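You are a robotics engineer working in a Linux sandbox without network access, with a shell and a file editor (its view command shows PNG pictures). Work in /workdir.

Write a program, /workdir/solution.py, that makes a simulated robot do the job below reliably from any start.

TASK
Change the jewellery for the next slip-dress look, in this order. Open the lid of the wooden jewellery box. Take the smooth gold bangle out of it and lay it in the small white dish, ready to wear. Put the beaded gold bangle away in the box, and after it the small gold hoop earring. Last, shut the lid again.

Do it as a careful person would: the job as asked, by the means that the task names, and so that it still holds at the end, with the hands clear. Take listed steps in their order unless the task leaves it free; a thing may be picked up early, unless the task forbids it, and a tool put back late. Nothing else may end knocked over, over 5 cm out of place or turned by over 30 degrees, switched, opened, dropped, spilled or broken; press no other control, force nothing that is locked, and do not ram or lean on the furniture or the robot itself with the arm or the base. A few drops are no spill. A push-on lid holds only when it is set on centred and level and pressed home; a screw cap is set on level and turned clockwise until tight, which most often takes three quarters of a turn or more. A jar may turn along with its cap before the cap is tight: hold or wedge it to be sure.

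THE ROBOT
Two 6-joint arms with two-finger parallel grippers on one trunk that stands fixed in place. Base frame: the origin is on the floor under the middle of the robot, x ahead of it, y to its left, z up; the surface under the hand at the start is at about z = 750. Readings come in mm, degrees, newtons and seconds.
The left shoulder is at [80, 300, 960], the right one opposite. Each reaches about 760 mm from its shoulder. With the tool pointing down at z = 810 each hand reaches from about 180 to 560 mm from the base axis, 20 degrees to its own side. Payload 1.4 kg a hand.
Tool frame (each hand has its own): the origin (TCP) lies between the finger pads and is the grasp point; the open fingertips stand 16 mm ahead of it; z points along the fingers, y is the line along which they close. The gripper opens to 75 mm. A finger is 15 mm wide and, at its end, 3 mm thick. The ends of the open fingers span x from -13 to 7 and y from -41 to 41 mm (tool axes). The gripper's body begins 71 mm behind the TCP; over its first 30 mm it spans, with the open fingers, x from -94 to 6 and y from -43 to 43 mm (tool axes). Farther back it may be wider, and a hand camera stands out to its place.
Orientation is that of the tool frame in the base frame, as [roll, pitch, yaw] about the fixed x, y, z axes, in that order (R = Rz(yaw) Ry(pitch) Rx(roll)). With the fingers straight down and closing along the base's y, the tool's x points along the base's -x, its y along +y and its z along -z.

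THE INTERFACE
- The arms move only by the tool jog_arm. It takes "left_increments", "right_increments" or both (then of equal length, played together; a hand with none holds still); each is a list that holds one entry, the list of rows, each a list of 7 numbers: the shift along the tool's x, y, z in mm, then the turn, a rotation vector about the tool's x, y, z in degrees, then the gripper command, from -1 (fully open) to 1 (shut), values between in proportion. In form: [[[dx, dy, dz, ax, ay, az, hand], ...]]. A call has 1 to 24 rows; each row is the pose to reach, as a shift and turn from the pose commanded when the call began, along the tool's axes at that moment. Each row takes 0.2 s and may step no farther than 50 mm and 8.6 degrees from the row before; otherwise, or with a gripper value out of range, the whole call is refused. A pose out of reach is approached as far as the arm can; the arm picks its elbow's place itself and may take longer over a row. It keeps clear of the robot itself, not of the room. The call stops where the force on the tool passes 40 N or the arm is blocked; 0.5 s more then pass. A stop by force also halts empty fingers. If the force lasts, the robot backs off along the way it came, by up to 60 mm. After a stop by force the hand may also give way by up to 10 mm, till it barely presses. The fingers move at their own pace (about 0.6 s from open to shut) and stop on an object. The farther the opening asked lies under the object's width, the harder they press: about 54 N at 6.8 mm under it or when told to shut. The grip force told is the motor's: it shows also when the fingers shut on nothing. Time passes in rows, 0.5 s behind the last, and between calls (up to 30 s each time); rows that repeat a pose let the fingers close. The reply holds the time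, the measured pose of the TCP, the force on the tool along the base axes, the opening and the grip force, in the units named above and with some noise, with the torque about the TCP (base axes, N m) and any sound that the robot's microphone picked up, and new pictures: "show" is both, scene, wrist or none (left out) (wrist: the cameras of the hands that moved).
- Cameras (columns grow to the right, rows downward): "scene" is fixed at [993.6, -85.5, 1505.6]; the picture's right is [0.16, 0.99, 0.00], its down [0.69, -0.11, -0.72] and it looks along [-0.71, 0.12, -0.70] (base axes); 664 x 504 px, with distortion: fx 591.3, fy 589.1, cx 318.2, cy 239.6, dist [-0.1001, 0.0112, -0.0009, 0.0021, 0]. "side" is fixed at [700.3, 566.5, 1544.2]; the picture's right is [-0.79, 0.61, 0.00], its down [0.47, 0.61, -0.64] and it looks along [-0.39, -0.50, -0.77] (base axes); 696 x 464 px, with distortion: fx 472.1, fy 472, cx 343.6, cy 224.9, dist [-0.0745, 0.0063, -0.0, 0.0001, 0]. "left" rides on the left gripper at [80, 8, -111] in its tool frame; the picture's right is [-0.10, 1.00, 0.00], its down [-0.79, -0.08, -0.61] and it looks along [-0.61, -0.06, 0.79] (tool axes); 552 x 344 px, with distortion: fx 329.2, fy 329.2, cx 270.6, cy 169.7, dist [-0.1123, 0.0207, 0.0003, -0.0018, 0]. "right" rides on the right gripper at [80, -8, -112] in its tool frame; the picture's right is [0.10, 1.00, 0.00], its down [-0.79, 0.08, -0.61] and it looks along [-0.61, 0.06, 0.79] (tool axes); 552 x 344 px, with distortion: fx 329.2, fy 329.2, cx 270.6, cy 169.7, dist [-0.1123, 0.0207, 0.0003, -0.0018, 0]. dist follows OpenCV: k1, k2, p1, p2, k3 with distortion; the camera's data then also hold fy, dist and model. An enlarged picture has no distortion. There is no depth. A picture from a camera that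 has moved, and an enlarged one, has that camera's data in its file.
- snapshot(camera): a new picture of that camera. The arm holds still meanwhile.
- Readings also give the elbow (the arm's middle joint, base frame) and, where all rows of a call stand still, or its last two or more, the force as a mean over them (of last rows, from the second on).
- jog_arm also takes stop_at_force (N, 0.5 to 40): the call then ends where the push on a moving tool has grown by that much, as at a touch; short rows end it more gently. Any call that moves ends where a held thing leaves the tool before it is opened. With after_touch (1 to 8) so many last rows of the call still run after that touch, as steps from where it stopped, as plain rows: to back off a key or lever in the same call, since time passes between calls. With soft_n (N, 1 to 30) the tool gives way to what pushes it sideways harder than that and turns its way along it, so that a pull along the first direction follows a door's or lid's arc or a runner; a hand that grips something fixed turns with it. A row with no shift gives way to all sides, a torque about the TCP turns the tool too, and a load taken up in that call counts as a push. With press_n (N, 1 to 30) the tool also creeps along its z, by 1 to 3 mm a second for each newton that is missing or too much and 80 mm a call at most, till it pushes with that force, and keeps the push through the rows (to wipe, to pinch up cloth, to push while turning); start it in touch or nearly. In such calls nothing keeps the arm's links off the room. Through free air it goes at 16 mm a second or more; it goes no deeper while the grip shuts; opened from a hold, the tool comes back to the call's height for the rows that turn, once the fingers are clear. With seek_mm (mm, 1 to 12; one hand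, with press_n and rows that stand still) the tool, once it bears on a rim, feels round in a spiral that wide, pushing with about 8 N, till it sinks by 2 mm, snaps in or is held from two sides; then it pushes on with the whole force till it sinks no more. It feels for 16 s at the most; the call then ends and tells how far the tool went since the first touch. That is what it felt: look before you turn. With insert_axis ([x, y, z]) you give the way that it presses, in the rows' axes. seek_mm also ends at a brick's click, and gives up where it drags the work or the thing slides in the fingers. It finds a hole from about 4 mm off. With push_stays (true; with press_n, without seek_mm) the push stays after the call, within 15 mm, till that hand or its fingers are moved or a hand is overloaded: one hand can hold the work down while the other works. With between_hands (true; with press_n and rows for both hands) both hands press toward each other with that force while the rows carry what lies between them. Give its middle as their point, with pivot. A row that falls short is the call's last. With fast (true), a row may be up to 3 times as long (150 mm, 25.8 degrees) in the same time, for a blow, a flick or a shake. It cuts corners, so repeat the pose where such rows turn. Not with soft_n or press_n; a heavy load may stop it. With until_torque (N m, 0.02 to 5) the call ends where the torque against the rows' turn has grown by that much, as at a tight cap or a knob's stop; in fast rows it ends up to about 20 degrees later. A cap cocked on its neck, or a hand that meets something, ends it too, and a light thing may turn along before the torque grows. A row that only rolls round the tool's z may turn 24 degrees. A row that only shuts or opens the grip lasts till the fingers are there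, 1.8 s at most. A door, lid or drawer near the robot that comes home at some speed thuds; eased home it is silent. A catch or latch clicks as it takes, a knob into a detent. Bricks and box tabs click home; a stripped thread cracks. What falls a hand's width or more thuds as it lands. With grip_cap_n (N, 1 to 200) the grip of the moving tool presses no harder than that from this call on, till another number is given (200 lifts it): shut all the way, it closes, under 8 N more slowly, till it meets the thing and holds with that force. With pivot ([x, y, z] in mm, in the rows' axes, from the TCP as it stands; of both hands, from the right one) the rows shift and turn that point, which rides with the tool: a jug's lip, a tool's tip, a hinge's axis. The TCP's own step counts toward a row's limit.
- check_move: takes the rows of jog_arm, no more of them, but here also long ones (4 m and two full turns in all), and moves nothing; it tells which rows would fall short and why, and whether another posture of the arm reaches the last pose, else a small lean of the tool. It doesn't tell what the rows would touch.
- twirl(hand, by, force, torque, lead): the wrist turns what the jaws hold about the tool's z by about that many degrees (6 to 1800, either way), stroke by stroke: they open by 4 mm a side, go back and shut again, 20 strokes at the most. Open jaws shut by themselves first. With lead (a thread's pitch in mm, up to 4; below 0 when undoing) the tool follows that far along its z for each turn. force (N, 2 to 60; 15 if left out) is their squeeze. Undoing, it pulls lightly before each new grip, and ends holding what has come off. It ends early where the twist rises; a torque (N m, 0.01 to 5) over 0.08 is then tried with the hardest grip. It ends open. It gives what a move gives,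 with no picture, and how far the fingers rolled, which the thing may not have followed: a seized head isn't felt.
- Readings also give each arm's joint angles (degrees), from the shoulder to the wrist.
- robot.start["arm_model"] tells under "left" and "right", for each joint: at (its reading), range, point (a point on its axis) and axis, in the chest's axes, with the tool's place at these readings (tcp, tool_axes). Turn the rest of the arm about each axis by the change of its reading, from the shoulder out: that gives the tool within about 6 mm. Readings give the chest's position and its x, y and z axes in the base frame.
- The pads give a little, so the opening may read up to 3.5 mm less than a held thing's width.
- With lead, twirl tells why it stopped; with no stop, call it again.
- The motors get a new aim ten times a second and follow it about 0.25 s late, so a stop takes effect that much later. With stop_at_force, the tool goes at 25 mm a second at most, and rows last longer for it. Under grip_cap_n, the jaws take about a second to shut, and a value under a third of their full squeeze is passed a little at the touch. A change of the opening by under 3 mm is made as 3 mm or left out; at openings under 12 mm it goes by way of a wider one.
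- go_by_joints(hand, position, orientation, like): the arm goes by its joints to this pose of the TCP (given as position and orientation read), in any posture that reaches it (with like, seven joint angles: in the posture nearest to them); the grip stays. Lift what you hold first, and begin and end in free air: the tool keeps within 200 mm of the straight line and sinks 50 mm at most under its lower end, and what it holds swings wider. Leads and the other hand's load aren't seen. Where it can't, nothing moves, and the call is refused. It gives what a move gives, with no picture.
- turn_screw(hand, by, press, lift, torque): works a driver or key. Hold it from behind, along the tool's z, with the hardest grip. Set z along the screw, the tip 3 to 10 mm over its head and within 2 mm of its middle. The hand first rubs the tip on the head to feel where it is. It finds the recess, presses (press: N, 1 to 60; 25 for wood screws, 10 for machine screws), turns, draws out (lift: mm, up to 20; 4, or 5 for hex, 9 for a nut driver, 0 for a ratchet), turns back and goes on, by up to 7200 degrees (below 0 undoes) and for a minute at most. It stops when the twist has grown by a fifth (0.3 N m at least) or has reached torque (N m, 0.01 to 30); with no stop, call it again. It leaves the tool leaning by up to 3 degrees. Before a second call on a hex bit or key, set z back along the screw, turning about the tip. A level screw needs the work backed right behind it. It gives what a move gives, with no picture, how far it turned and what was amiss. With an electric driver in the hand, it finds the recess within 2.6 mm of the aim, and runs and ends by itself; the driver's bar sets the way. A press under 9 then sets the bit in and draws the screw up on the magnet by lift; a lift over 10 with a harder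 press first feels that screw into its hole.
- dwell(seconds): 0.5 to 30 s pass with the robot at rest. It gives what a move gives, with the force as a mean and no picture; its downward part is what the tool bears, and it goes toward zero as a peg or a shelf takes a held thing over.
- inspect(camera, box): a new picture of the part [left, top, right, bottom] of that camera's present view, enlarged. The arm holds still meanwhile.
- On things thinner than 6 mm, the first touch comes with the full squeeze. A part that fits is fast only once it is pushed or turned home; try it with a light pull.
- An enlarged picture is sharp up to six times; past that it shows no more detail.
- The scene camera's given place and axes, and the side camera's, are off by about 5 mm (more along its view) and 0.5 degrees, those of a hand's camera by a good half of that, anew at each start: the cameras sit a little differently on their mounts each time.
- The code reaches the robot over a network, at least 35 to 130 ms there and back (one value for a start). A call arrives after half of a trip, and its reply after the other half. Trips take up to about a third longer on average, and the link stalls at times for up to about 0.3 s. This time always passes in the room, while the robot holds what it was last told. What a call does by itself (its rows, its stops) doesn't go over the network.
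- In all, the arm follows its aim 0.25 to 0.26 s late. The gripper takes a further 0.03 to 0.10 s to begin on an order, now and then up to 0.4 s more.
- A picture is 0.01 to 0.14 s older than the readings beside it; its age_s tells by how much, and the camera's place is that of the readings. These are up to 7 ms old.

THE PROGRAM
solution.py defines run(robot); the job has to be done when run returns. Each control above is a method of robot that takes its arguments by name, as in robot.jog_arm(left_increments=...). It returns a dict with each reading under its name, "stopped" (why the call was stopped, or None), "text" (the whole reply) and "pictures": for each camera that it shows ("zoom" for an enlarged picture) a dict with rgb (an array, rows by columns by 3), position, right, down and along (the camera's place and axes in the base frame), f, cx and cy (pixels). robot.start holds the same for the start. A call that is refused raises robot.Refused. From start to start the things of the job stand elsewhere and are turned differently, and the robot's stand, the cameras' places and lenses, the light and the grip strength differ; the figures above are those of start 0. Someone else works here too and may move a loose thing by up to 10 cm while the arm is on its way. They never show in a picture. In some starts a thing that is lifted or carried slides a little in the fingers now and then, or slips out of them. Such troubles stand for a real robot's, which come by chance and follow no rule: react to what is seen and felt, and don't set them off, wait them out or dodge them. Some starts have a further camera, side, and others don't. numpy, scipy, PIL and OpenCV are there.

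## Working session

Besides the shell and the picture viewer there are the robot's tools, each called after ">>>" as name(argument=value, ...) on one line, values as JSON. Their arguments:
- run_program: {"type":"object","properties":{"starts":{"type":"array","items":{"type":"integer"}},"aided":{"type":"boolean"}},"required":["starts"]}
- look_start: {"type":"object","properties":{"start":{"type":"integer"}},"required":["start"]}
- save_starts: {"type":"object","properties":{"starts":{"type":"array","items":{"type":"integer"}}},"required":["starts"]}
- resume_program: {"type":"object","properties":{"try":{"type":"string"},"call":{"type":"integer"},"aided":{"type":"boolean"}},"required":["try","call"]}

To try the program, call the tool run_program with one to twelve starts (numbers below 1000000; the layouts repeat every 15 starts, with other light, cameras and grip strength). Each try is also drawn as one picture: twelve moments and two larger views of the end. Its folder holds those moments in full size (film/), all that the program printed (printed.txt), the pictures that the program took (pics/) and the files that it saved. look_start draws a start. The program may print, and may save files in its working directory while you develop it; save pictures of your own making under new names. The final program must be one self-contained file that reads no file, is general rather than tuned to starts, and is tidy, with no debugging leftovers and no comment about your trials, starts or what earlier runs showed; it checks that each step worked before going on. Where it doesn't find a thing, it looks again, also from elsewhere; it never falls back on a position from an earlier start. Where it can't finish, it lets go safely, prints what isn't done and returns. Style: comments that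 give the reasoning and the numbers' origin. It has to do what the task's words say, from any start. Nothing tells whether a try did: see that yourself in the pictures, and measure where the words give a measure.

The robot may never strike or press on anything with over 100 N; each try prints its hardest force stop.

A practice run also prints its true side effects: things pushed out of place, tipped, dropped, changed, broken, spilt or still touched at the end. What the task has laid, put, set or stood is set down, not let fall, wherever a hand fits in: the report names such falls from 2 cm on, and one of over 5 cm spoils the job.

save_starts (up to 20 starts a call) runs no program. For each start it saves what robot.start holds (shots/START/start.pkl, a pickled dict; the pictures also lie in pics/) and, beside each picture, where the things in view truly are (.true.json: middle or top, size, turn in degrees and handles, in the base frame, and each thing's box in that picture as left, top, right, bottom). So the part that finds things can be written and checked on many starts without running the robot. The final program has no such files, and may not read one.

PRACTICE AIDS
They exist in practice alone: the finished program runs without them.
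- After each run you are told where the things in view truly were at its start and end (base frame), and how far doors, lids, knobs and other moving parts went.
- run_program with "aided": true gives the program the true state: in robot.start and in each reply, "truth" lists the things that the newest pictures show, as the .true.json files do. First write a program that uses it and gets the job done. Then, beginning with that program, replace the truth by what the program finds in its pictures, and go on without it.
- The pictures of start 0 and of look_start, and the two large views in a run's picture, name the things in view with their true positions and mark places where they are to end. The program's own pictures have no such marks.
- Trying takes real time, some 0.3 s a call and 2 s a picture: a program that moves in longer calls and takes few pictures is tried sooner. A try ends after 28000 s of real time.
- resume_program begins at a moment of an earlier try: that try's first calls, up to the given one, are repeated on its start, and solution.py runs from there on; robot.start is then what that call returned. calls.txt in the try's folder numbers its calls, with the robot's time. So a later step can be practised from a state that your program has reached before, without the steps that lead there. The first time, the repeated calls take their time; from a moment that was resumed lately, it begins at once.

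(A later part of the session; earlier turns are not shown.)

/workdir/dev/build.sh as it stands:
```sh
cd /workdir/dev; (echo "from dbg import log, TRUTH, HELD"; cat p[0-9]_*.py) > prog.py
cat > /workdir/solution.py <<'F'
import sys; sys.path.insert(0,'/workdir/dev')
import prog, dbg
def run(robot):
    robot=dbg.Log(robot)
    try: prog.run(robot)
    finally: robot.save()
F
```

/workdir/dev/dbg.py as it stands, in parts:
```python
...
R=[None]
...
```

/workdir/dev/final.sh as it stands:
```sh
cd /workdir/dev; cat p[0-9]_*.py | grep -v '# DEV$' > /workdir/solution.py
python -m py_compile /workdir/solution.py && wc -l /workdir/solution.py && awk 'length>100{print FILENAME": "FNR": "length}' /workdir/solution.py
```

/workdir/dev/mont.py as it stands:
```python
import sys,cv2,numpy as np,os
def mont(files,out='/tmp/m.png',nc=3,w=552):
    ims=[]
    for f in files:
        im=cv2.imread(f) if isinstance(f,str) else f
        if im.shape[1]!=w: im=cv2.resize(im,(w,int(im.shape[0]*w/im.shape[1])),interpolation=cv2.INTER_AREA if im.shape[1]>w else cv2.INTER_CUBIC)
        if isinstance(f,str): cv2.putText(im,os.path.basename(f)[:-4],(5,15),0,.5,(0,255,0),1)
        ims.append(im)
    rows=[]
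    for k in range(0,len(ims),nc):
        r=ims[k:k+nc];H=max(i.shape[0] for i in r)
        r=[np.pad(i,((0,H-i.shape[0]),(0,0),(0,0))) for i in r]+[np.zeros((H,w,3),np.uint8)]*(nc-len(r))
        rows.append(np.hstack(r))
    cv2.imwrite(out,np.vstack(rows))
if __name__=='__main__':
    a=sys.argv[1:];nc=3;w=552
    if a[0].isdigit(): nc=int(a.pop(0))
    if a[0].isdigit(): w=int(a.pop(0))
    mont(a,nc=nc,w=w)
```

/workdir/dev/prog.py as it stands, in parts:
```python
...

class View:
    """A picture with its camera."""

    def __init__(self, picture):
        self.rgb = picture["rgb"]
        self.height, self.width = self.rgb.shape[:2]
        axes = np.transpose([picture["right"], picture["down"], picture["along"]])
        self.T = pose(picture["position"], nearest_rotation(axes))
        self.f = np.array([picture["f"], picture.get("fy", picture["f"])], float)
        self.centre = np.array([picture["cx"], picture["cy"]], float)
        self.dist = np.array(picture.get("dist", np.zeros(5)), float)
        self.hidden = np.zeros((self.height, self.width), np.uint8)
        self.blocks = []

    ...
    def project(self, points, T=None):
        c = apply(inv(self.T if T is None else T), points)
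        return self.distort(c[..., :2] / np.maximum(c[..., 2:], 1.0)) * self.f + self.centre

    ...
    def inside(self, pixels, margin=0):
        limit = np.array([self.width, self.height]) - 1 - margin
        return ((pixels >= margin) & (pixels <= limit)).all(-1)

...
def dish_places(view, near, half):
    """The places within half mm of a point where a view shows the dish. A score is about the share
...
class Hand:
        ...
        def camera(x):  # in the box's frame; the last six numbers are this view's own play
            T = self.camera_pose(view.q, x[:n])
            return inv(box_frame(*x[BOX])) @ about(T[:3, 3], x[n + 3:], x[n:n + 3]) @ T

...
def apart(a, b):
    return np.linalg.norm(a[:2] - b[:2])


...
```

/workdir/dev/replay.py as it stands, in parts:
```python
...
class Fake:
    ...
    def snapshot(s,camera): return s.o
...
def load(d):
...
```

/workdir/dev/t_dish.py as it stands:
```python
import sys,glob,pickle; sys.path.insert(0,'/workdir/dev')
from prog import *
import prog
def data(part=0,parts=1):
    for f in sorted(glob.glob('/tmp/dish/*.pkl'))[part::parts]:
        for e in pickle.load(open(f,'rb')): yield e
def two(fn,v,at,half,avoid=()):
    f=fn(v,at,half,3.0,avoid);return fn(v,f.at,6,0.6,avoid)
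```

```bash
cd /workdir && python - <<'E'
import cv2,numpy as np
for f,(x,y) in [('084_left',(236,80)),('089_left',(275,110)),('129_left',(274,108))]:
    a=cv2.imread(f'runs/045_start48004/pics/{f}.png')[...,::-1].astype(float)+10
    t=100*(a[...,0]-a[...,2])/a.mean(-1)
    print(f,'dish',a[y-20:y+20,x-20:x+20].mean((0,1)).round(),np.percentile(t[y-45:y+45,x-45:x+45],[5,50,95]).round(),'table',np.percentile(t[y+80:y+110,x-10:x+40],[5,50,95]).round())
E
sed -n 260,300p solution.py; sed -n 361,443p solution.py; ls /tmp/dish | wc -l; ls shots | wc -l; cat dev/t_light.py
```

```text
084_left dish [244. 206. 193.] [22. 24. 28.] table [20. 21. 22.]
089_left dish [264. 235. 218.] [16. 20. 27.] table [17. 19. 21.]
129_left dish [261. 224. 207.] [21. 24. 27.] table [20. 21. 23.]
    return points, swings, pixels, normal, good, counts


def wood_map(view):
    """+1 on light wood, -1 elsewhere, 0 behind the fingers. Relative to the brightness, the wood
    has 0.1 to 0.25 more green over blue than the grey things, which show the camera's cast."""
    a = cv2.GaussianBlur(view.rgb, (0, 0), 1).astype(np.float32)
    red, green = ((a[..., k] - a[..., 2]) / (a.max(-1) + 25) for k in (0, 1))
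    grey = (np.abs(red) < 0.2) & (a.min(-1) > 80) & (a.max(-1) < 250)
    wood = (green > (np.median(green[grey]) if grey.any() else 0) + 0.08) & (red > green)
    return np.where(view.hidden > 0, 0, 2.0 * wood - 1).astype(np.float32)


def spot_box(view, angle, near=None):
    """Rough place (x, y, yaw) of the box, anywhere in reach or near a guess, and its match: the
    share of wood inside its outline less that in a band around it (2 at best)."""
    middle = np.r_[(480, 0) if near is None else near[:2], TABLE]
    scale = min(1, np.linalg.norm(middle - view.T[:3, 3]) / view.f[0] / 3)  # 3 mm a pixel will do
    wood = cv2.resize(wood_map(view), None, fx=scale, fy=scale, interpolation=cv2.INTER_AREA)
    parts = np.array([apply(T, corners(low - r, high + r))
                      for low, high, r, T in box_blocks(angle)[:2]])

    def match(place):
        pixels = (view.project(apply(box_frame(*place), parts)) + 0.5) * scale - 0.5
        if not view.inside(pixels[0].mean(0) / scale):
            return -2.0
        mask = np.zeros(wood.shape, np.uint8)
        for part in np.clip(pixels, -2000, 2000):
            cv2.fillConvexPoly(mask, cv2.convexHull((part * 16).astype(np.int32)), 1, shift=4)
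        band = cv2.dilate(mask, np.ones((11, 11), np.uint8)) > mask
        return wood[mask > 0].mean() - (wood[band].mean() if band.any() else 1)

    if near is None:
        grid = [(x, y, yaw) for x in range(320, 660, 30) for y in range(-300, 301, 30)
                for yaw in (-45, 0, 45)]
    else:  # someone may have moved it by 100 mm
        grid = [np.add(near, (x, y, yaw)) for x in range(-120, 121, 20)
                for y in range(-120, 121, 20) for yaw in (-25, 0, 25)]
    start = np.array(max(grid, key=match), float)
    fit = minimize(lambda place: -match(place), start, method="Nelder-Mead",
                   options={"initial_simplex": start + np.vstack([np.zeros(3), 12 * np.eye(3)]),
def match_ring(view, ring, plane, half, step, avoid=()):
    """The best place for a ring within half mm of the plane's origin. Gold has more green over
    blue than the table, the dish or the wood, so the wire must top both of its sides in that."""
    a = view.rgb.astype(np.float32)
    ray = apply(inv(plane), view.T[:3, 3])
    # Seen at a slant, the wire covers a wider strip of the plane.
    wide = np.hypot(1, SPOKES @ ray / ray[2])[:, None].clip(1, 2.5)
    blur = max(step, 1.5 * np.linalg.norm(ray) / view.f[0], 1.5)
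    side, half_wire = (ring.wire + blur) * wide, 0.45 * ring.wire * wide
    margin = int((ring.radius + side.max()) / step) + 1
    grid, flat = flatten(view, a[..., 1] - a[..., 2], plane, (margin + half // step) * step, step)
    inner, *wire, outer = (slide(flat, margin, SPOKES * (ring.radius + d) / step)
                           for d in (-side, -half_wire, 0, half_wire, side))
    ridge = sum(wire) / 3 - np.maximum(inner, outer)
    votes = np.maximum(ridge / (np.abs(ridge) + 8), -0.3)  # 8 grey levels: clear of the grain
    at, score, seen, (i, j) = best_place(grid, margin, votes, avoid)
    # The earring is open over 70 degrees: that is the stretch with the least gold.
    arc = uniform_filter1d(np.nan_to_num(ridge[:, i, j], nan=15), 7, mode="wrap")
    return Find(at, score, seen, 10.0 * arc.argmin())


def ring_frame(ring, find):
    """The frame of a ring that is found: as if laid flat, then propped up about its low end."""
    low = find.at + ring.radius * find.tilt / max(np.linalg.norm(find.tilt), 1)
    return about(low, np.cross(UP, find.tilt)) @ pose(find.at)


def match_leaning(view, ring, flat):
    """A ring that has slipped may lean on the dish, the box or another ring. Gives such a find if
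    it matches clearly better than the flat one."""
    eye, finds = view.T[:3, 3], [(flat.score * flat.seen, flat)]

    def at_height(point, z):  # along the line of sight
        return eye + (point - eye) * (z - eye[2]) / (point[2] - eye[2])

    for angle, way in product((12, 22, 35, 50), SPOKES[::3]):
        frame = ring_frame(ring, flat._replace(tilt=angle * way))
        plane = pose(at_height(flat.at, frame[2, 3]), frame[:3, :3])
        find = match_ring(view, ring, plane, 12, 1.2)
        at = flat.at + at_height(find.at, frame[2, 3]) - frame[:3, 3]
        finds.append((find.score * min(find.seen, flat.seen) - 0.06 - angle / 600,
                      find._replace(at=at, tilt=angle * way)))
    return max(finds, key=lambda pair: pair[0])[1]


def ring_scores(view, ring, frames):
    """How well a ring matches the view in each of many frames, at any slant."""
    a = cv2.GaussianBlur(view.rgb, (0, 0), 1).astype(np.float32)
    out = SPOKES @ frames[:, :3, :3].transpose(0, 2, 1)
    wire = frames[:, None, :3, 3] + ring.radius * out
    across = np.cross(np.cross(frames[:, None, :3, 2], out), wire - view.T[:3, 3])
    across /= np.linalg.norm(across, axis=-1, keepdims=True)
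    on, beside = (np.mean([read_at(view, a[..., 1] - a[..., 2], wire + d * across) for d in ds], 0)
                  for ds in (np.array([-0.6, 0, 0.6]) * ring.wire, (-ring.wire - 2, ring.wire + 2)))
    votes = np.maximum((on - beside) / (np.abs(on - beside) + 15), -0.3)
    return np.nansum(votes, 1) / np.maximum(np.isfinite(votes).sum(1), len(SPOKES) / 2)


def match_propped(view, ring, box):
    """The best place for a ring that has fallen against a wall of the box, inside or outside."""
    finds = []
    for yaw, side, angle in product((0, 90, 180, 270), (-1, 1), range(30, 81, 4)):
        floor, (cos, sin, _) = BOX_FLOOR * (side < 0), heading(angle)
        # How far its low end is from the wall: its top touches that, or it lies on the rim.
        foot = min(2 * ring.radius * cos + ring.wire,
                   ((BOX_RIM - floor - ring.wire) * cos + ring.wire) / sin)
        wall, length = np.roll(INSIDE + 6 * (side > 0), yaw // 90)
        frame = box @ pose(R=turn([0, 0, yaw]))
        for y in np.arange(ring.radius - length, length - ring.radius, 2.0):
            at = [wall + side * (foot - ring.radius), y, floor + ring.wire]
            finds.append(Find(apply(frame, at), tilt=side * angle * frame[:3, 0]))
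    scores = ring_scores(view, ring, np.array([ring_frame(ring, find) for find in finds]))
    return finds[scores.argmax()]._replace(score=scores.max())


def ripple(view, frame):
    """By how many per cent the brightness along a bangle swings in step with 18 beads."""
    angles = np.arange(0, 360, 2)
    circles = apply(frame, np.multiply.outer(np.arange(29, 38, 2), [heading(a) for a in angles]))
    light = 100 * np.log(read_at(view, view.rgb.mean(-1) + 20, circles))
    change = np.nan_to_num(light - np.roll(light, 5, axis=1)) / 2  # over half a bead
    power = (np.abs(np.fft.rfft(change)[:, 17:20]) ** 2).sum(1).mean()
    return 2 * np.sqrt(power) / max(np.isfinite(light).sum(1).mean(), 1)
56
60
import sys,glob,pickle,json,os; sys.path.insert(0,'/workdir/dev')
import dbg; dbg.log=lambda *a:None
from prog import *
import prog; prog.log=dbg.log
class R:
    def __init__(s,st): s.start=st
for d in sorted(glob.glob('/workdir/shots/*'),key=lambda d:int(d.split('/')[-1]))[int(sys.argv[1])::2]:
    st=pickle.load(open(d+'/start.pkl','rb'));job=Job(R(st));T={}
    for f in glob.glob(d+'/pics/*.true.json'):
        j=json.load(open(f));j=j if isinstance(j,list) else j.get('things',j)
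        T.update({t['name']:np.array(t['centre']) for t in j if 'centre' in t})
    h=job.hands[0];s=d.split('/')[-1].ljust(7)
    for cam in job.cameras:
        v=View(st['pictures'][cam]);place,m=spot_box(v,0)
        s+='|%s box %.1f%s'%(cam[:2],m,'' if apart(place,T['jewellery box'])<25 else '!')
        h.state[BOX]=[*T['jewellery box'][:2],0];v.blocks=h.obstacles
        for thing,n in((DISH,'trinket dish'),(BEADED,'beaded bangle'),(EARRING,'hoop earring')):
            if n not in T: s+=' ?';continue
            fs=[f for y in(-220,220) for f in job.matches(h,v,thing,np.array([450,y,TABLE]),260)]
            ok=[f.score for f in fs if apart(f.at,T[n])<25];s+=' %s%s'%('%d'%(100*max(ok)) if ok else '--','+'*(len(fs)-len(ok)))
    a=[View(st['pictures'][c]).rgb for c in('left','right')]
    s=s.ljust(62)+' sat %s med %s'%([int(100*(x.min(-1)>250).mean()) for x in a],[np.median(x[:150].reshape(-1,3),0).astype(int).tolist() for x in a][0])
    print(s,flush=True)
```

```bash
cd /workdir && sed -n 215,262p solution.py; sed -n 546,567p solution.py; sed -n 785,935p solution.py; sed -n 1020,1115p solution.py
```

```text
def box_contour(T, angle):
    """Points on the box's outline (box frame) for a camera at T, their outward normals, and
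    whether they swing with the lid."""
    blocks, points, normals, swings = box_blocks(angle), [], [], []
    for (low, high, r, part), spec in zip(blocks, BOX_PARTS):
        c = corners(low, high)
        for i, j in [(i, i | bit) for bit in (1, 2, 4) for i in range(8) if not i & bit]:
            n = max(1, int(np.linalg.norm(c[j] - c[i]) / 4))
            line = apply(part, c[i] + np.outer((np.arange(n) + 0.5) / n, c[j] - c[i]))
            out = np.cross(line - T[:3, 3], part[:3, :3] @ (c[j] - c[i]))
            out /= np.linalg.norm(out, axis=1, keepdims=True)
            out *= np.sign(out[0] @ (line[0] - apply(part, (low + high) / 2)))
            reach = ((apply(part, c) - line[0]) @ out[0]).max()
            if reach < 0.01:  # the whole block lies on one side of this edge
                points.append(line + r * out)
                normals.append(out)
                swings += [spec[3]] * n
    points, normals = np.vstack(points), np.vstack(normals)
    free = np.isinf(first_hit(blocks, T[:3, 3], points + 1.6 * normals - T[:3, 3], grown=True))
    return points[free], normals[free], np.array(swings)[free]


def box_edges(view, T, angle, reach):
    """Search up to reach steps across the expected outline for the change from wood to table; a
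    step is a pixel, or a millimetre where that is more. Gives the outline's points in view,
    whether each swings with the lid, the pixel found for it, the step across the outline there,
    whether the change was clear, and how much it counts: little where glare hides the wood."""
    points, out, swings = box_contour(T, angle)
    pixels = view.project(points, T)
    normal = view.project(points + out, T) - pixels
    normal /= np.minimum(np.linalg.norm(normal, axis=1, keepdims=True), 1) + 1e-9
    keep = view.inside(pixels, 4) & (sample(view.hidden, pixels) == 0)
    points, swings, pixels, normal = points[keep], swings[keep], pixels[keep], normal[keep]
    steps = np.arange(-reach - 2, reach + 2.1, 0.5)
    lines = pixels[:, None] + steps[:, None] * normal[:, None]
    a = view.rgb.astype(np.float32)
    drop = -2 * gaussian_filter1d(sample(a[..., 0] - a[..., 2], lines), 2, axis=1, order=1)
    drop[(sample(view.hidden, lines) > 0) | ~view.inside(lines)] = 0
    drop[:, :3] = drop[:, -3:] = 0
    rows, best = np.arange(len(points)), np.clip(drop.argmax(1), 1, len(steps) - 2)
    before, peak, after = drop[rows, best - 1], drop[rows, best], drop[rows, best + 1]
    offset = steps[best] + 0.25 * (before - after) / (before - 2 * peak + after - 1e-9)
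    good = (peak > 3) & (before > 0) & (after > 0)  # 3 grey levels a step: above the grain
    counts = np.where(~good & (sample(a.min(-1), pixels - 3 * normal) > 235), 0.3, 1)
    pixels += np.where(good, offset, 0)[:, None] * normal
    return points, swings, pixels, normal, good, counts


    return np.vstack([HAND_BODY] + [np.c_[6 + s * (far - 6), sign * (opening / 2 + thick), z]
                                    for s in (0, 0.25, 0.5, 0.75, 1) for sign in (-1, 1)])


def tip_pixel(bright, guess):
    """Middle of the last 40 dark square pixels of a finger; a middle doesn't shift with blur."""
    u, v = np.round(guess).astype(int)
    window = bright[v - 30:v + 34, u - 36:u + 36]
    dark = window < (np.percentile(window, 4) + np.percentile(window, 75)) / 2
    labels = cv2.connectedComponents(dark.astype(np.uint8))[1]
    rows, columns = np.nonzero(labels == np.bincount(labels[-1], labels[-1] > 0).argmax())
    u, v = u - 36 + int(columns[rows <= rows.min() + 2].mean()), v - 30 + rows.min()
    window = bright[v - 4:v + 10, u - 12:u + 13].astype(float)
    high, low = np.median(window[:3]), np.percentile(window, 4)
    cover = np.clip((high - window) / max(high - low, 1), 0, 1)
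    cover[cover < 0.12] = 0
    per_row = cover.sum(1)
    cover *= np.clip((40 - np.cumsum(per_row) + per_row) / (per_row + 1e-6), 0, 1)[:, None]
    middle = (cover * np.indices(cover.shape)).sum((1, 2)) / (cover.sum() + 1e-9)
    return middle[::-1] + (u - 12, v - 4)


    def camera_pose(self, q, state):
        """The mount's turn is taken about the fingertips, whose place in the picture is known."""
        return (self.true_pose(q, state)
                @ about([TIP_MARK[0], 0, TIP_MARK[2]], state[MOUNT], self.mount_shift) @ self.mount)

    def place_view(self, view):
        """Give a picture its calibrated camera, and mark what the hand and a ring hide."""
        view.T, view.blocks = self.camera_pose(view.q, self.state), self.obstacles
        tool = self.true_pose(view.q, self.state)
        view.hidden = view.outline(apply(tool, corners((-94, -75, -75), (7, 75, -55))))
        for sign in (-1, 1):
            for pair in zip(FINGER, FINGER[1:]):
                points = [(x, sign * (view.opening / 2 + y), z) for z, far, thick in pair
                          for x in (6, far) for y in (0, thick)]
                view.hidden |= view.outline(apply(tool, points), grow=3)
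        if view.ring is not None:
            view.hidden |= view.outline(view.ring, grow=6)
        return view

    def look(self):
        """A picture taken at rest: while the soft arm still swings, the readings don't tell where
        the camera is."""
        self.note(self.robot.dwell(seconds=0.5))
        view = View(self.robot.snapshot(camera=self.side)["pictures"][self.side])
        view.q, view.opening, view.ring = self.q, self.opening, None
        return self.place_view(view)

    def see_held(self, view):
        """Measure how the ring sits in the fingers: it swivels and tips as they shut."""
        held, tool, view.blocks = self.held, self.true_pose(view.q, self.state), []
        swings = np.array(list(product(range(-18, 19, 3), range(-36, 37, 4), range(-30, 31, 3))))
        scores = ring_scores(view, held.ring, np.array([tool @ held.swung(s) for s in swings]))
        # Drooping looks much like swivelling but is rarer; near ties are averaged.
        weights = np.exp((scores - (swings[:, 0] / 100) ** 2) / 0.02)
        if scores.max() > 0.3:  # with less of its outline in sight, trust the grip instead
            held.frame = held.swung(weights @ swings / weights.sum())
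        view.ring = ring_points(held.ring, tool @ held.frame)
        self.place_view(view)

    def aim(self, target, R, distance, above=10.0):
        """A pose that shows the target so many degrees above the picture's middle, which is
        clear of the fingers."""
        ray = self.mount[:3, :3] @ turn([above, 0, 0]) @ UP
        return tool_at(target, R, self.mount[:3, 3] + distance * ray)

    def find_mount(self, views):
        """Where the camera truly sits, from where it sees the two fingertips. The fingers stay
        put while the background changes, so the brightest of all pictures shows them cleanly."""
        bright = np.max([view.rgb.max(-1) for view in views], 0)
        view, half = views[0], views[0].opening / 2 + TIP_MARK[1]
        tips = np.array([[TIP_MARK[0], sign * half, TIP_MARK[2]] for sign in (-1, 1)])
        rays = view.rays([tip_pixel(bright, p) for p in view.project(tips, self.mount)], self.mount)
        across = [np.eye(3) - np.outer(d, d) / (d @ d) for d in rays]
        place = np.linalg.solve(sum(across), across[0] @ tips[0] + across[1] @ tips[1])
        shift = place - self.mount[:3, 3]
        if np.linalg.norm(across[0] @ (place - tips[0])) < 1.5 and np.linalg.norm(shift) < 16:
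            self.mount_shift = shift

    def fit_box(self, view, start, reaches, both):
        """Fit box, lid and calibration to the box's outline in one view, from a first guess at
        box and lid: a step of a Kalman filter. Gives the share of the outline that agrees (with
        both, that of box or lid, whichever is worse), the new state and its covariance."""
        n = len(self.state)

        def camera(x):  # in the box's frame; the last six numbers are this view's own play
            T = self.camera_pose(view.q, x[:n])
            return inv(box_frame(*x[BOX])) @ about(T[:3, 3], x[n + 3:], x[n:n + 3]) @ T

        prior = np.r_[self.state, np.zeros(6)]
        stiffness = np.linalg.inv(block_diag(self.covariance, np.diag(PLAY ** 2)))
        x = np.r_[start, prior[4:]]
        for reach in reaches:
            angle = x[LID[0]]
            edges = box_edges(view, camera(x), angle, reach)
            points, swings, pixels, normals, found, counts = edges
            if found.sum() < 25:
                return 0.0, None, None

            def misfit(x):
                swung = apply(lid_swing(x[LID[0]] - angle), points)
                seen = view.project(np.where(swings[:, None], swung, points), camera(x))
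                return ((seen - pixels) * normals).sum(1) / (normals ** 2).sum(1)

            J = np.transpose([misfit(x + 0.01 * e) for e in np.eye(n + 6)] - misfit(x)) / 0.01
            for _ in range(3):
                r = misfit(x)
                # Neighbouring points err alike, so each counts as if it were 1.5 steps unsure.
                weight = found / (1 + (r / (reach / 4)) ** 2) / 1.5 ** 2
                H = stiffness + J.T @ (J * weight[:, None])
                x = x - np.linalg.solve(H, J.T @ (weight * r) + stiffness @ (x - prior))
        agrees = found & (np.abs(misfit(x)) < 1.2)
        parts = (swings, ~swings) if both else (swings | ~swings,)
        share = min(np.average(agrees[p], weights=counts[p]) for p in parts if p.sum() >= 12)
        return share, x[:n], np.linalg.inv(H)[:n, :n]

    def see_box(self, view, lids=()):
        """Bring box, lid and calibration up to date from a view; False if it doesn't show the box.
        lids: other angles to try where the lid isn't as expected."""
        share, state, covariance = self.fit_box(view, self.state[:4], (9, 6, 4, 3, 3), len(lids))
        if share < 0.85:
            # Half of a misplaced outline still finds edges, and more where one runs beside it.
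            # So search for the box, with no trust in the old place.
            trust = self.covariance.copy()
            self.doubt_box(60, 20, 30 if len(lids) else 0)
            spots = [(*spot_box(view, lid, self.state[BOX]), lid) for lid in (self.lid, *lids)]
            for place, _, lid in sorted(spots, key=lambda spot: -spot[1])[:2]:
                other = self.fit_box(view, np.r_[place, lid], (12, 8, 5, 3, 3), len(lids))
                if other[0] > share + 0.12:
                    share, state, covariance = other
            self.covariance = trust
        if share < 0.55:
            return False
        self.state, self.covariance = state, covariance
        self.place_view(view)
        return True

    def forget(self, box):
        """Drop the calibration, and take the box to stand about at (x, y, yaw)."""
        self.state, self.covariance = np.zeros(len(SPREAD)), np.diag(SPREAD ** 2.0)
        self.state[BOX] = box

    def calibrate(self, views):
        """Calibrate afresh on views of the shut box. Gives the mean share of their outlines that
        agrees with the result. One false fit would mislead all later ones, so while that share is
        poor, each view has a turn at being the first."""
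        self.find_mount(views)
        box, results = self.state[BOX], []
        for first in range(len(views)):
            self.forget(box)
            for view in views[first:] + views[:first]:
                self.see_box(self.place_view(view))
            share = np.mean([self.fit_box(view, self.state[:4], (3, 3), 0)[0] for view in views])
            results.append((share, self.state, self.covariance))
            if share > 0.88:
                break
        share, self.state, self.covariance = max(results, key=lambda result: result[0])
        return share


# ---------------------------------------------------------------------------------------------
# The job
# ---------------------------------------------------------------------------------------------

DISH = "dish"
# The point of the lid's tab that is gripped (box frame). The fingertips reach 11 mm past it, which
# leaves them 4 mm from the lid.
TAB = np.array([-75.0, 0.0, 54.0])
TAB_WIDTH = 30.0
PADS = np.array([1.0, 0.0, 11.0])  # the middle of the pads' last 10 mm (tool frame)
# A ring is taken by its wall, one finger inside: the bangles are too wide for the gripper. side
# is +1 or -1: the way along the tool's y from the grip to the ring's middle.
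    def see_box(self, hand, view, lids=()):
        """Measure the box again; it is light and slides. The other arm learns of the change."""
        before = hand.state[:4].copy()
        hand.doubt_box(2, 1, 2)
        seen = hand.see_box(view, lids)
        for other in self.hands:
            if other is not hand:
                other.state[:4] += hand.state[:4] - before
                other.doubt_box(2, 1, 2)
        return seen

    def fixed_views(self):
        self.use(None)
        for name in self.cameras:
            yield View(self.robot.snapshot(camera=name)["pictures"][name])

    def go_and_look(self, hand, target, distance, yaws, leans, bank=0.0, above=10.0, see=()):
        """Look at a point from the first attitude that is in reach and clear of the box, and from
        which the box hides none of the points in see. None if there is no such attitude."""
        for lean, yaw, farther in product(leans, yaws, (0, 40, 80)):
            T = hand.aim(target, attitude(yaw, lean, bank), distance + farther, above)
            eye = (T @ hand.mount)[:3, 3]
            if apply(T, TIP)[2] < TABLE + 55 or hand.room(T) < 18:
                continue
            if len(see) and (first_hit(hand.obstacles, eye, see - eye) < 1).mean() > 0.15:
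                continue
            if hand.reaches(T):
                self.use(hand).travel(T)
                return hand.look()
        return None

    # --- the box and its lid

    def box_views(self):
        """Pictures that may show the box: the fixed cameras', then the hands' from high up."""
        yield from self.fixed_views()
        for hand in self.hands:
            target = np.array([470, 0.2 * hand.points[0, 1], TABLE])
            view = self.go_and_look(hand, target, 420, [hand.bearing(target)], range(0, 40, 5))
            if view:
                yield view

    def find_box(self):
        for view in self.box_views():
            place, match = spot_box(view, 0)
            if match > 1.3:
                return place
        raise Trouble("the box is nowhere to be seen")

    def calibrate(self, hand):
        """The readings are off by millimetres and degrees, far too much for an earring. The shut
        box has a known size and stands on the table, so views of it from several sides calibrate
        the arm, and place the box as that arm has to reach it."""
        inward = -np.sign(hand.points[0, 1])
        # The views disagree if the box is moved between them; glare alone costs up to a fifth.
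        for swing, enough in ((0, 0.85), (-15, 0.8), (15, 0.75)):
            place, target = hand.state[BOX], apply(hand.box, [0, 0, 30])
            views = [self.go_and_look(hand, target, distance,
                                      [hand.bearing(target) + inward * yaw + swing],
                                      range(lean, lean + 30, 4), inward * bank)
                     for yaw, lean, bank, distance in [(0, 0, 0, 330), (35, -10, 0, 300),
                                                       (30, 15, 12, 300), (-30, 10, -12, 290),
                                                       (-45, -5, 8, 320), (-10, 30, 0, 290)]]
            views = [view for view in views if view]
            share = hand.calibrate(views) if len(views) > 2 else 0
            if share > enough:
                return
            hand.forget(place)
            hand.state[BOX] = self.find_box()
        raise Trouble("the %s hand's camera doesn't make out the box" % hand.side)

    def get_ready(self):
        first, second = self.hands
        first.state[BOX] = second.state[BOX] = self.find_box()
        self.calibrate(first)
        second.state[BOX] = first.state[BOX]
        self.calibrate(second)
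        # The arms' errors explain up to 40 mm between their measures; more, and it was moved.
        if apart(first.state, second.state) > 40:
            first.state[BOX] = second.state[BOX]
            first.doubt_box(20, 5, 0)

    def measure_lid(self, hand):
        """The lid's angle, from a slanting view that shows it against the table."""
        inward = -np.sign(hand.points[0, 1])
        for slant, distance in [(45, 350), (20, 400), (65, 380), (0, 460), (35, 480), (45, 350)]:
            before = hand.state[BOX]
            view = self.go_and_look(hand, apply(hand.box, [10, 0, 55]), distance,
                                    [before[2] + inward * slant], range(0, 40, 5), above=4)
            hand.doubt_box(0, 0, 5)
            if view and self.see_box(hand, view, lids=range(0, 106, 15)):
                if apart(hand.state, before) < 10:
                    return hand.lid
                hand.doubt_box(8, 3, 0)  # it has been moved: a second view makes sure
        raise Trouble("the box is out of sight")
```

```bash
cd /workdir && cat > dev/t_cast.py <<'E'
import glob,cv2,numpy as np,os
seen={};R=[]
for d in sorted(glob.glob('/workdir/runs/*_start*'))+sorted(glob.glob('/workdir/shots/*')):
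    n=d.split('start')[-1] if 'runs' in d else os.path.basename(d)
    if n in seen or not n.isdigit(): continue
    seen[n]=1
    for cam in('left','right','scene','side'):
        f=f'{d}/pics/000_{cam}.png'
        if not os.path.exists(f): continue
        a=cv2.GaussianBlur(cv2.imread(f)[...,::-1],(0,0),1).astype(float)
        if cam=='scene': a=a[330:]
        m=(a.min(-1)>90)&(a.max(-1)<250)
        if m.sum()<500: print(n,cam,'none');continue
        p=a[m];l=np.log(p)
        R.append((n,cam,np.median(l[:,0]-l[:,2])*100,np.median(l[:,1]-(l[:,0]+l[:,2])/2)*100,np.median(p.mean(1)),(a.min(-1)>250).mean()))
print(len(seen))
for cam in('left','right','scene','side'):
    r=[x for x in R if x[1]==cam];v=np.array([x[2:] for x in r])
    print(cam,len(r),'R-B',np.percentile(v[:,0],[0,5,25,50,75,95,100]).round(),'sd',v[:,0].std().round(1),'G',np.percentile(v[:,1],[0,5,50,95,100]).round(1),'lum',np.percentile(v[:,2],[0,5,50,95,100]).round())
    for k in(2,3,4):
        s=sorted(r,key=lambda x:x[k]);print('   ',[(x[0],round(x[k])) for x in s[:3]+s[-3:]])
E
python dev/t_cast.py
```

```text
140
left 140 R-B [-19. -11.  -6.  -3.   2.   6.  21.] sd 5.7 G [-8.4 -6.3 -3.3 -0.9  1.4] lum [152. 180. 213. 231. 235.]
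    [('700576', -19), ('6', -17), ('700144', -15), ('79', 10), ('24001', 15), ('48004', 21)]
    [('0', -8), ('700224', -8), ('34508', -7), ('700144', 0), ('28', 1), ('700576', 1)]
    [('34508', 152), ('700096', 156), ('18', 167), ('700288', 234), ('40502', 235), ('700592', 235)]
right 140 R-B [-25. -10.  -5.  -1.   3.   9.  17.] sd 6.3 G [-6.6 -4.9 -2.6  0.   2.2] lum [157. 180. 210. 229. 238.]
    [('45000', -25), ('44', -14), ('700576', -12), ('700352', 14), ('700608', 15), ('26', 17)]
    [('40417', -7), ('700352', -6), ('700016', -6), ('700576', 2), ('9001', 2), ('700592', 2)]
    [('700576', 157), ('49512', 163), ('9001', 168), ('40', 234), ('700208', 236), ('41', 238)]
scene 140 R-B [-22. -11.  -5.  -2.   2.   6.  12.] sd 5.8 G [-9.7 -8.5 -4.4 -1.2  0.6] lum [110. 157. 199. 221. 241.]
    [('718', -22), ('55507', -18), ('700320', -17), ('53', 10), ('54', 12), ('68', 12)]
    [('40417', -10), ('58', -9), ('24001', -9), ('2', 0), ('35', 0), ('28', 1)]
    [('700352', 110), ('49512', 128), ('24001', 133), ('25502', 229), ('17', 231), ('2', 241)]
side 140 R-B [-15. -11.  -6.  -2.   2.   8.  21.] sd 6.0 G [-9.4 -7.6 -4.5 -1.2  0.5] lum [153. 169. 193. 208. 222.]
    [('25502', -15), ('4803', -14), ('60003', -13), ('53', 12), ('39', 16), ('58', 21)]
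    [('58', -9), ('700320', -9), ('700464', -8), ('28', -1), ('35', 0), ('700064', 1)]
    [('9001', 153), ('19513', 162), ('20', 163), ('3602', 213), ('11', 216), ('700528', 222)]
```

```bash
cd /workdir/dev && grep -n "View(" p[1-5]_*.py replay.py dbg.py inject.py t_*.py mk*.py | head -30; cat replay.py; sed -n 1,80p dbg.py
```

```text
p4_hand.py:103:        self.mount = inv(self.read) @ View(robot.start["pictures"][side]).T
p4_hand.py:314:        view = View(self.robot.snapshot(camera=self.side)["pictures"][self.side])
p5_job.py:115:            yield View(self.robot.snapshot(camera=name)["pictures"][name])
t_bare.py:13:        v=View(S['pictures'][cam]);im=v.rgb[...,::-1].copy()
t_bare2.py:12:    L=pickle.load(open(d+'/log.pkl','rb'));W=[v]+[View(L[0][2]['pictures'][c]) for c in('scene','side') if c in L[0][2]['pictures']]
t_light.py:14:        v=View(st['pictures'][cam]);place,m=spot_box(v,0)
t_light.py:21:    a=[View(st['pictures'][c]).rgb for c in('left','right')]
import sys,pickle; sys.path.insert(0,'/workdir/dev')
from prog import *
class Fake:
    def __init__(s,start): s.start=start
    def snapshot(s,camera): return s.o
    def dwell(s,seconds): return s.last
def load(d):
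    L=pickle.load(open(d+'/log.pkl','rb'));r=Fake(L[0][2]);H={s:Hand(r,s) for s in('left','right')};V={'left':[],'right':[]};T={}
    for i,(n,k,o) in enumerate(L):
        for t in o.get('truth',[]):
            if 'top' not in t: T[t['name']]=t
        if 'left_position' in o:
            r.last=o
            for h in H.values(): h.note(o)
        if n=='snapshot' and k['camera'] in H:
            r.o=o;v=H[k['camera']].look();v.truth=dict(T);v.call=i;V[k['camera']].append(v)
    return H,V,L
import numpy as np,pickle,cv2
np.set_printoptions(precision=1,suppress=True,linewidth=250,legacy='1.25')
R=[None]
NAMES={'smooth bangle':'plain bangle','earring':'hoop earring','dish':'trinket dish'}
class Log:
    def __init__(s,robot): s.r=robot; s.start=robot.start; s.Refused=robot.Refused; s.L=[('start',{},robot.start)]; s.last=robot.start; R[0]=s
    def __getattr__(s,n):
        f=getattr(s.r,n)
        def g(**k):
            o=f(**k); s.L.append((n,k,o)); s.last=o; return o
        return g
    def save(s): pickle.dump(s.L,open('log.pkl','wb'))
    def truth(s,name):
        for n,k,o in s.L[::-1]:
            for t in o.get('truth',[]):
                if t['name']==name and 'top' not in t: return t
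def TRUTH(x):
    if isinstance(x,str): return R[0].truth(NAMES.get(x,x)) or {'now':None}
    t=R[0].truth(NAMES.get(x.name,x.name));return t and (t['centre'],t['yaw'],t['tilt'])
def HELD(hand,ring):
    t=TRUTH(ring)
    if not t: return None
    T=hand.pose;return (np.array(t[0])-T[:3,3])@T[:3,:3],t[1],t[2]
_f=[None]
def log(*a):
    if _f[0] is None:_f[0]=open('log.txt','w')
    print('[%d]'%(len(R[0].L)-1) if R[0] else '',*a,file=_f[0],flush=True)
def draw(view,name=None):
    im=cv2.resize(view.rgb[...,::-1],None,fx=2,fy=2,interpolation=cv2.INTER_CUBIC)
    c,_=cv2.findContours(cv2.resize(view.hidden,None,fx=2,fy=2),cv2.RETR_LIST,cv2.CHAIN_APPROX_NONE);cv2.drawContours(im,c,-1,(0,0,255),1)
    if hasattr(view,'fit'):
        for v,a in zip(view.fit[4],view.fit[5]): cv2.circle(im,tuple((v*2+1).astype(int)),2,(0,160,0) if a else (255,0,255),-1)
    if name: cv2.imwrite(name+'.png',im)
    return im
```

```bash
cd /workdir/dev && python - <<'E'
def sub(p,old,new):
    s=open(p).read();assert s.count(old)==1,(p,old,s.count(old));open(p,'w').write(s.replace(old,new))
sub('p1_base.py','''class View:
    """A picture with its camera."""

    def __init__(self, picture):
        self.rgb = picture["rgb"]
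''','''def cast_of(rgb):
    """A camera's gains of red, green and blue: most of the pale things it sees are grey or white.
    Pixels near 255 are left out, since they have lost their colour."""
    pale = rgb[(rgb.min(-1) > 80) & (rgb.max(-1) < 250)].astype(float)
    return np.median(pale / pale.mean(-1, keepdims=True), 0) if len(pale) else np.ones(3)


def without_cast(rgb, cast):
    """Takes from each pixel the tint that a grey of its brightness would show. That grey is cut
    off at 255 as the picture is, so what is burnt out stays white."""
    grey = np.minimum(cast * (rgb / cast).max(-1, keepdims=True), 255)
    return (rgb - grey + grey.mean(-1, keepdims=True)).round().clip(0, 255).astype(np.uint8)


def take_view(robot, camera):
    """A new picture. The cast is judged on the camera's first one, which is mostly bare table."""
    return View(robot.snapshot(camera=camera)["pictures"][camera],
                cast_of(robot.start["pictures"][camera]["rgb"]))


class View:
    """A picture with its camera."""

    def __init__(self, picture, cast=np.ones(3)):
        self.rgb = without_cast(picture["rgb"], cast)
''')
sub('p4_hand.py','view = View(self.robot.snapshot(camera=self.side)["pictures"][self.side])','view = take_view(self.robot, self.side)')
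sub('p5_job.py','yield View(self.robot.snapshot(camera=name)["pictures"][name])','yield take_view(self.robot, name)')
E
sh build.sh; sh final.sh
cat > t_wb.py <<'E'
import sys,glob,os; sys.path.insert(0,'/workdir/dev')
from prog import *
from mont import mont
ims=[]
for d,cam,fs in [('045_start48004','left',(8,-4)),('045_start45000','right',(3,-5)),('045_start55507','scene',(1,-1))]+[(os.path.basename(glob.glob('/workdir/runs/*700224')[-1]),'left',(3,10))]:
    F=sorted(glob.glob(f'/workdir/runs/{d}/pics/*{cam}.png'));c=cast_of(cv2.imread(F[0])[...,::-1]);print(d,c)
    for k in fs:
        a=cv2.imread(F[k])[...,::-1];ims+=[a[...,::-1].copy(),without_cast(a,c)[...,::-1].copy()]
mont(ims,nc=4,w=330)
E
python t_wb.py
```

```text
1618 /workdir/solution.py
045_start48004 [1.1 1.  0.9]
045_start45000 [0.9 1.  1.1]
045_start55507 [0.9 1.  1.1]
042_start700224 [1.1 0.9 1. ]
```

View /tmp/m.png

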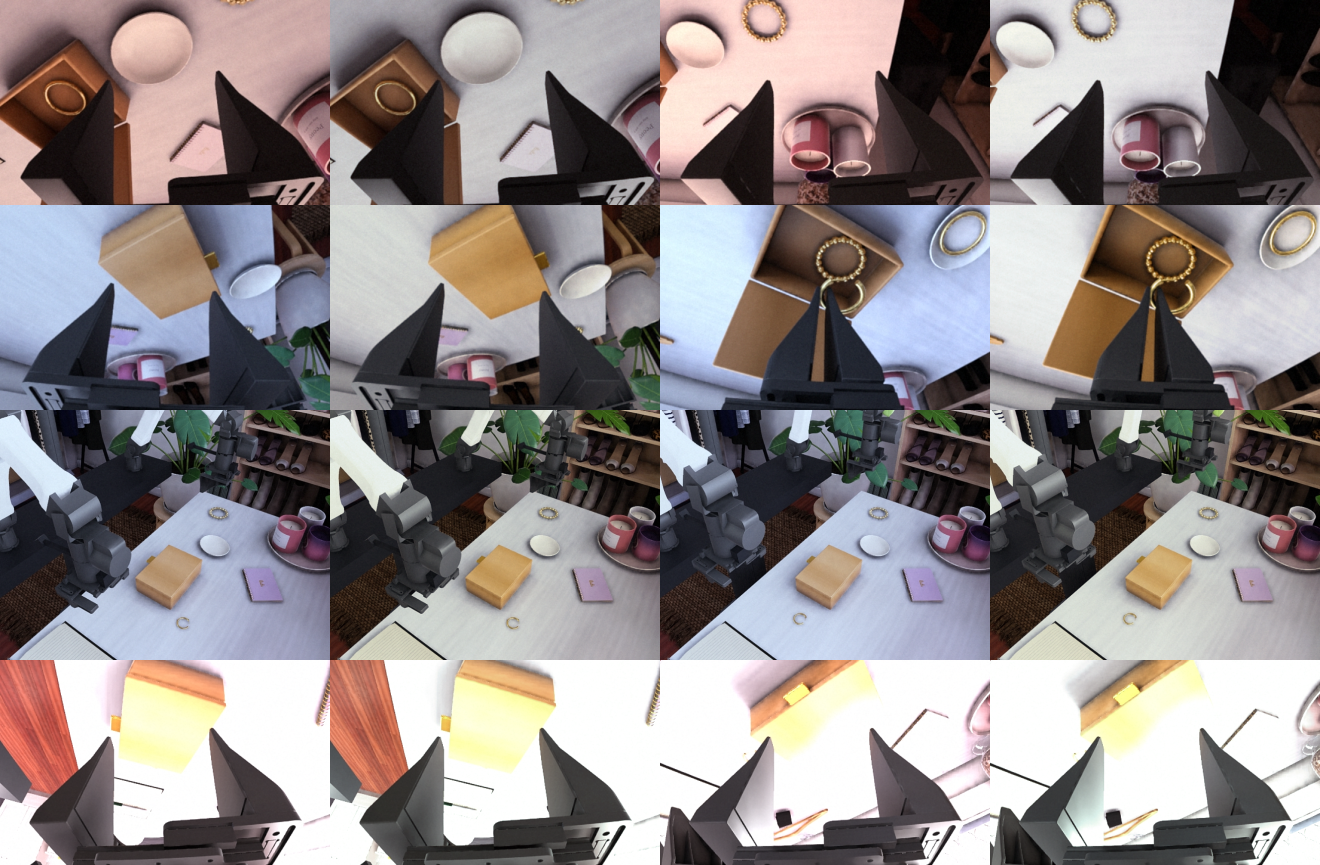

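```bash
cd /workdir/dev && nproc && cat > t_wb2.py <<'E'
import sys,glob,os; sys.path.insert(0,'/workdir/dev')
from prog import *
np.set_printoptions(precision=1)
seen={};R={}
for d in sorted(glob.glob('/workdir/runs/*_start*'))[::-1]:
    n=d.split('start')[-1]
    if n in seen or not n.isdigit(): continue
    for cam in('left','right','scene'):
        F=sorted(glob.glob(f'{d}/pics/*{cam}.png'))
        if len(F)<4: continue
        seen[n]=1
        c=cast_of(cv2.imread(F[0])[...,::-1]);res=[]
        for f in F[1:8]:
            a=without_cast(cv2.imread(f)[...,::-1],c)
            if cam=='scene':
                import json;j=json.load(open(F[0][:-4]+'.json'));j['rgb']=a
                v=View(j);p=v.project(np.array([[x,y,750] for x in range(330,650,10) for y in range(-330,330,10)]));p=p[v.inside(p)].astype(int);a=a[p[:,1],p[:,0]][None]
            r=cast_of(a);res.append([100*(r[0]-r[2]),100*(r[1]-1)*1.5])
        R.setdefault(cam,[]).append((n,*np.median(res,0)))
for cam,r in R.items():
    v=np.array([x[1:] for x in r]);print(cam,len(r),'R-B left over',np.percentile(v[:,0],[0,5,50,95,100]),'G',np.percentile(v[:,1],[0,5,50,95,100]),[x[0] for x in r if abs(x[1])>7])
E
python t_wb2.py
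cat > t_wb3.py <<'E'
import sys,copy; sys.path.insert(0,'/workdir/dev')
from t_dish import *
from multiprocessing import Pool
def tinted(a,k): return (a*np.array([1+k/2,1,1-k/2])).clip(0,255).astype(np.uint8)
def one(f):
    out=[]
    for e in pickle.load(open(f,'rb')):
        if e['seen']<.75 or e['dist']>330: continue
        v=e['view'];raw=v.rgb
        side='left' if v.T[1,3]>0 else 'right'
        L=glob.glob('/workdir/runs/%s/pics/*_%s.png'%(e['run'],'left'))
        side='left' if any(np.array_equal(cv2.imread(x)[...,::-1],raw) for x in L) else 'right'
        first=cv2.imread('/workdir/runs/%s/pics/000_%s.png'%(e['run'],side))[...,::-1]
        row=[]
        for k,wb in[(0,0),(0,1),(.25,0),(.25,1),(-.25,0),(-.25,1)]:
            v.rgb=tinted(raw,k)
            if wb: v.rgb=without_cast(v.rgb,cast_of(tinted(first,k)))
            g=next(dish_places(v,e['c']+[8,-6,0],60),None)
            row.append((np.nan,np.nan) if g is None else (apart(g.at,e['c']),g.score))
        out.append((e['run'],e['kind'],row))
    return out
if __name__=='__main__':
    O=sum(Pool(4).map(one,sorted(glob.glob('/tmp/dish/*.pkl'))),[])
    for kind in('empty','held','laid'):
        a=np.array([r for _,k,r in O if k==kind]);print(kind,len(a))
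        for i,n in enumerate(['raw','wb','pink raw','pink wb','blue raw','blue wb']):
            e=a[:,i,0];print('  %-9s missed %3d  >8mm %2d  err50 %.1f err95 %.1f score5 %.2f score50 %.2f'%(n,np.isnan(e).sum(),(e>8).sum(),np.nanmedian(e),np.nanpercentile(e,95),np.nanpercentile(a[:,i,1],5),np.nanmedian(a[:,i,1])))
    print([(r,k) for r,k,x in O if np.isnan(x[1][0])!=np.isnan(x[0][0])])
E
OMP_NUM_THREADS=1 timeout 560 python t_wb3.py 2>&1 | tail -30
```

```text
2
left 108 R-B left over [-1.9 -0.9  1.   2.6  3.4] G [-1.7 -1.2  0.   1.3  2.9] []
right 111 R-B left over [-7.9 -2.1 -0.2  1.2  4.6] G [-2.6 -1.5 -0.5  0.3  1.3] ['700592', '2']
scene 107 R-B left over [-3.5 -2.  -0.1  1.4  3.4] G [-1.1  0.   0.8  2.1  3.2] []
/workdir/dev/t_wb3.py:27: RuntimeWarning: All-NaN slice encountered
  e=a[:,i,0];print('  %-9s missed %3d  >8mm %2d  err50 %.1f err95 %.1f score5 %.2f score50 %.2f'%(n,np.isnan(e).sum(),(e>8).sum(),np.nanmedian(e),np.nanpercentile(e,95),np.nanpercentile(a[:,i,1],5),np.nanmedian(a[:,i,1])))
numpy/lib/_nanfunctions_impl.py:1406: RuntimeWarning: All-NaN slice encountered
  return _nanquantile_unchecked(
empty 101
  raw       missed   3  >8mm  1  err50 1.9 err95 5.4 score5 0.72 score50 0.86
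  wb        missed   3  >8mm  1  err50 1.9 err95 5.4 score5 0.72 score50 0.85
  pink raw  missed  78  >8mm  0  err50 2.2 err95 5.3 score5 0.55 score50 0.77
  pink wb   missed   7  >8mm  0  err50 1.8 err95 5.4 score5 0.69 score50 0.85
  blue raw  missed  50  >8mm  0  err50 2.0 err95 5.2 score5 0.57 score50 0.84
  blue wb   missed   8  >8mm  0  err50 1.8 err95 4.8 score5 0.71 score50 0.84
held 2
  raw       missed   0  >8mm  0  err50 3.0 err95 3.8 score5 0.66 score50 0.76
  wb        missed   0  >8mm  0  err50 3.0 err95 3.8 score5 0.66 score50 0.76
  pink raw  missed   2  >8mm  0  err50 nan err95 nan score5 nan score50 nan
  pink wb   missed   0  >8mm  0  err50 3.0 err95 3.8 score5 0.67 score50 0.76
  blue raw  missed   2  >8mm  0  err50 nan err95 nan score5 nan score50 nan
  blue wb   missed   1  >8mm  0  err50 2.0 err95 2.0 score5 0.87 score50 0.87
laid 93
  raw       missed   8  >8mm  0  err50 2.3 err95 5.0 score5 0.68 score50 0.85
  wb        missed   9  >8mm  0  err50 2.3 err95 4.9 score5 0.73 score50 0.85
  pink raw  missed  81  >8mm  0  err50 3.4 err95 5.1 score5 0.60 score50 0.80
  pink wb   missed   8  >8mm  0  err50 2.3 err95 5.0 score5 0.66 score50 0.84
  blue raw  missed  40  >8mm  0  err50 2.8 err95 5.6 score5 0.56 score50 0.82
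  blue wb   missed  11  >8mm  0  err50 2.5 err95 5.0 score5 0.69 score50 0.85
[('040_start25502', 'laid')]
```

```bash
cd /workdir/dev && cat > t_wb4.py <<'E'
import sys,copy; sys.path.insert(0,'/workdir/dev')
from t_dish import *
from mont import mont
ims=[]
for e in data():
    if e['seen']<.75 or e['dist']>330: continue
    v=e['view'];raw=v.rgb
    L=glob.glob('/workdir/runs/%s/pics/*_%s.png'%(e['run'],'left'))
    side='left' if any(np.array_equal(cv2.imread(x)[...,::-1],raw) for x in L) else 'right'
    first=cv2.imread('/workdir/runs/%s/pics/000_%s.png'%(e['run'],side))[...,::-1]
    v.rgb=without_cast(raw,cast_of(first))
    g=next(dish_places(v,e['c']+[8,-6,0],60),None)
    if g is None or apart(g.at,e['c'])>8:
        f=two(match_dish,v,e['c'],9)
        print(e['run'],side,e['kind'],round(e['seen'],2),'found' if g else 'missed',round(f.score,2),round(f.seen,2),round(apart(f.at,e['c']),1))
        im=v.rgb[...,::-1].copy();cv2.putText(im,e['run'][9:],(5,25),0,.8,(0,160,0),2);ims.append(im)
mont(ims,nc=5,w=264)
E
OMP_NUM_THREADS=1 python t_wb4.py
```

```text
015_start10 right empty 0.94 missed 0.58 0.75 1.8
016_start2 left laid 0.83 missed 0.39 0.86 12.8
016_start7 left laid 0.78 missed 0.53 0.64 6.3
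021_start40417 left laid 0.83 missed 0.4 0.83 5.7
024_start79 right empty 0.78 found 0.79 0.53 9.8
024_start79 right empty 0.81 missed 0.66 0.64 8.9
027_start35 left laid 1.0 missed 0.31 1.0 7.6
027_start36 left laid 1.0 missed 0.53 1.0 3.8
030_start42 right empty 0.78 missed 0.4 0.78 14.5
031_start52 left laid 0.78 missed 0.47 0.78 5.7
040_start25502 left laid 0.89 missed 0.65 0.89 5.4
040_start25502 left laid 0.81 missed 0.53 0.83 14.0
040_start700352 left laid 0.78 missed 0.46 0.75 10.7
```

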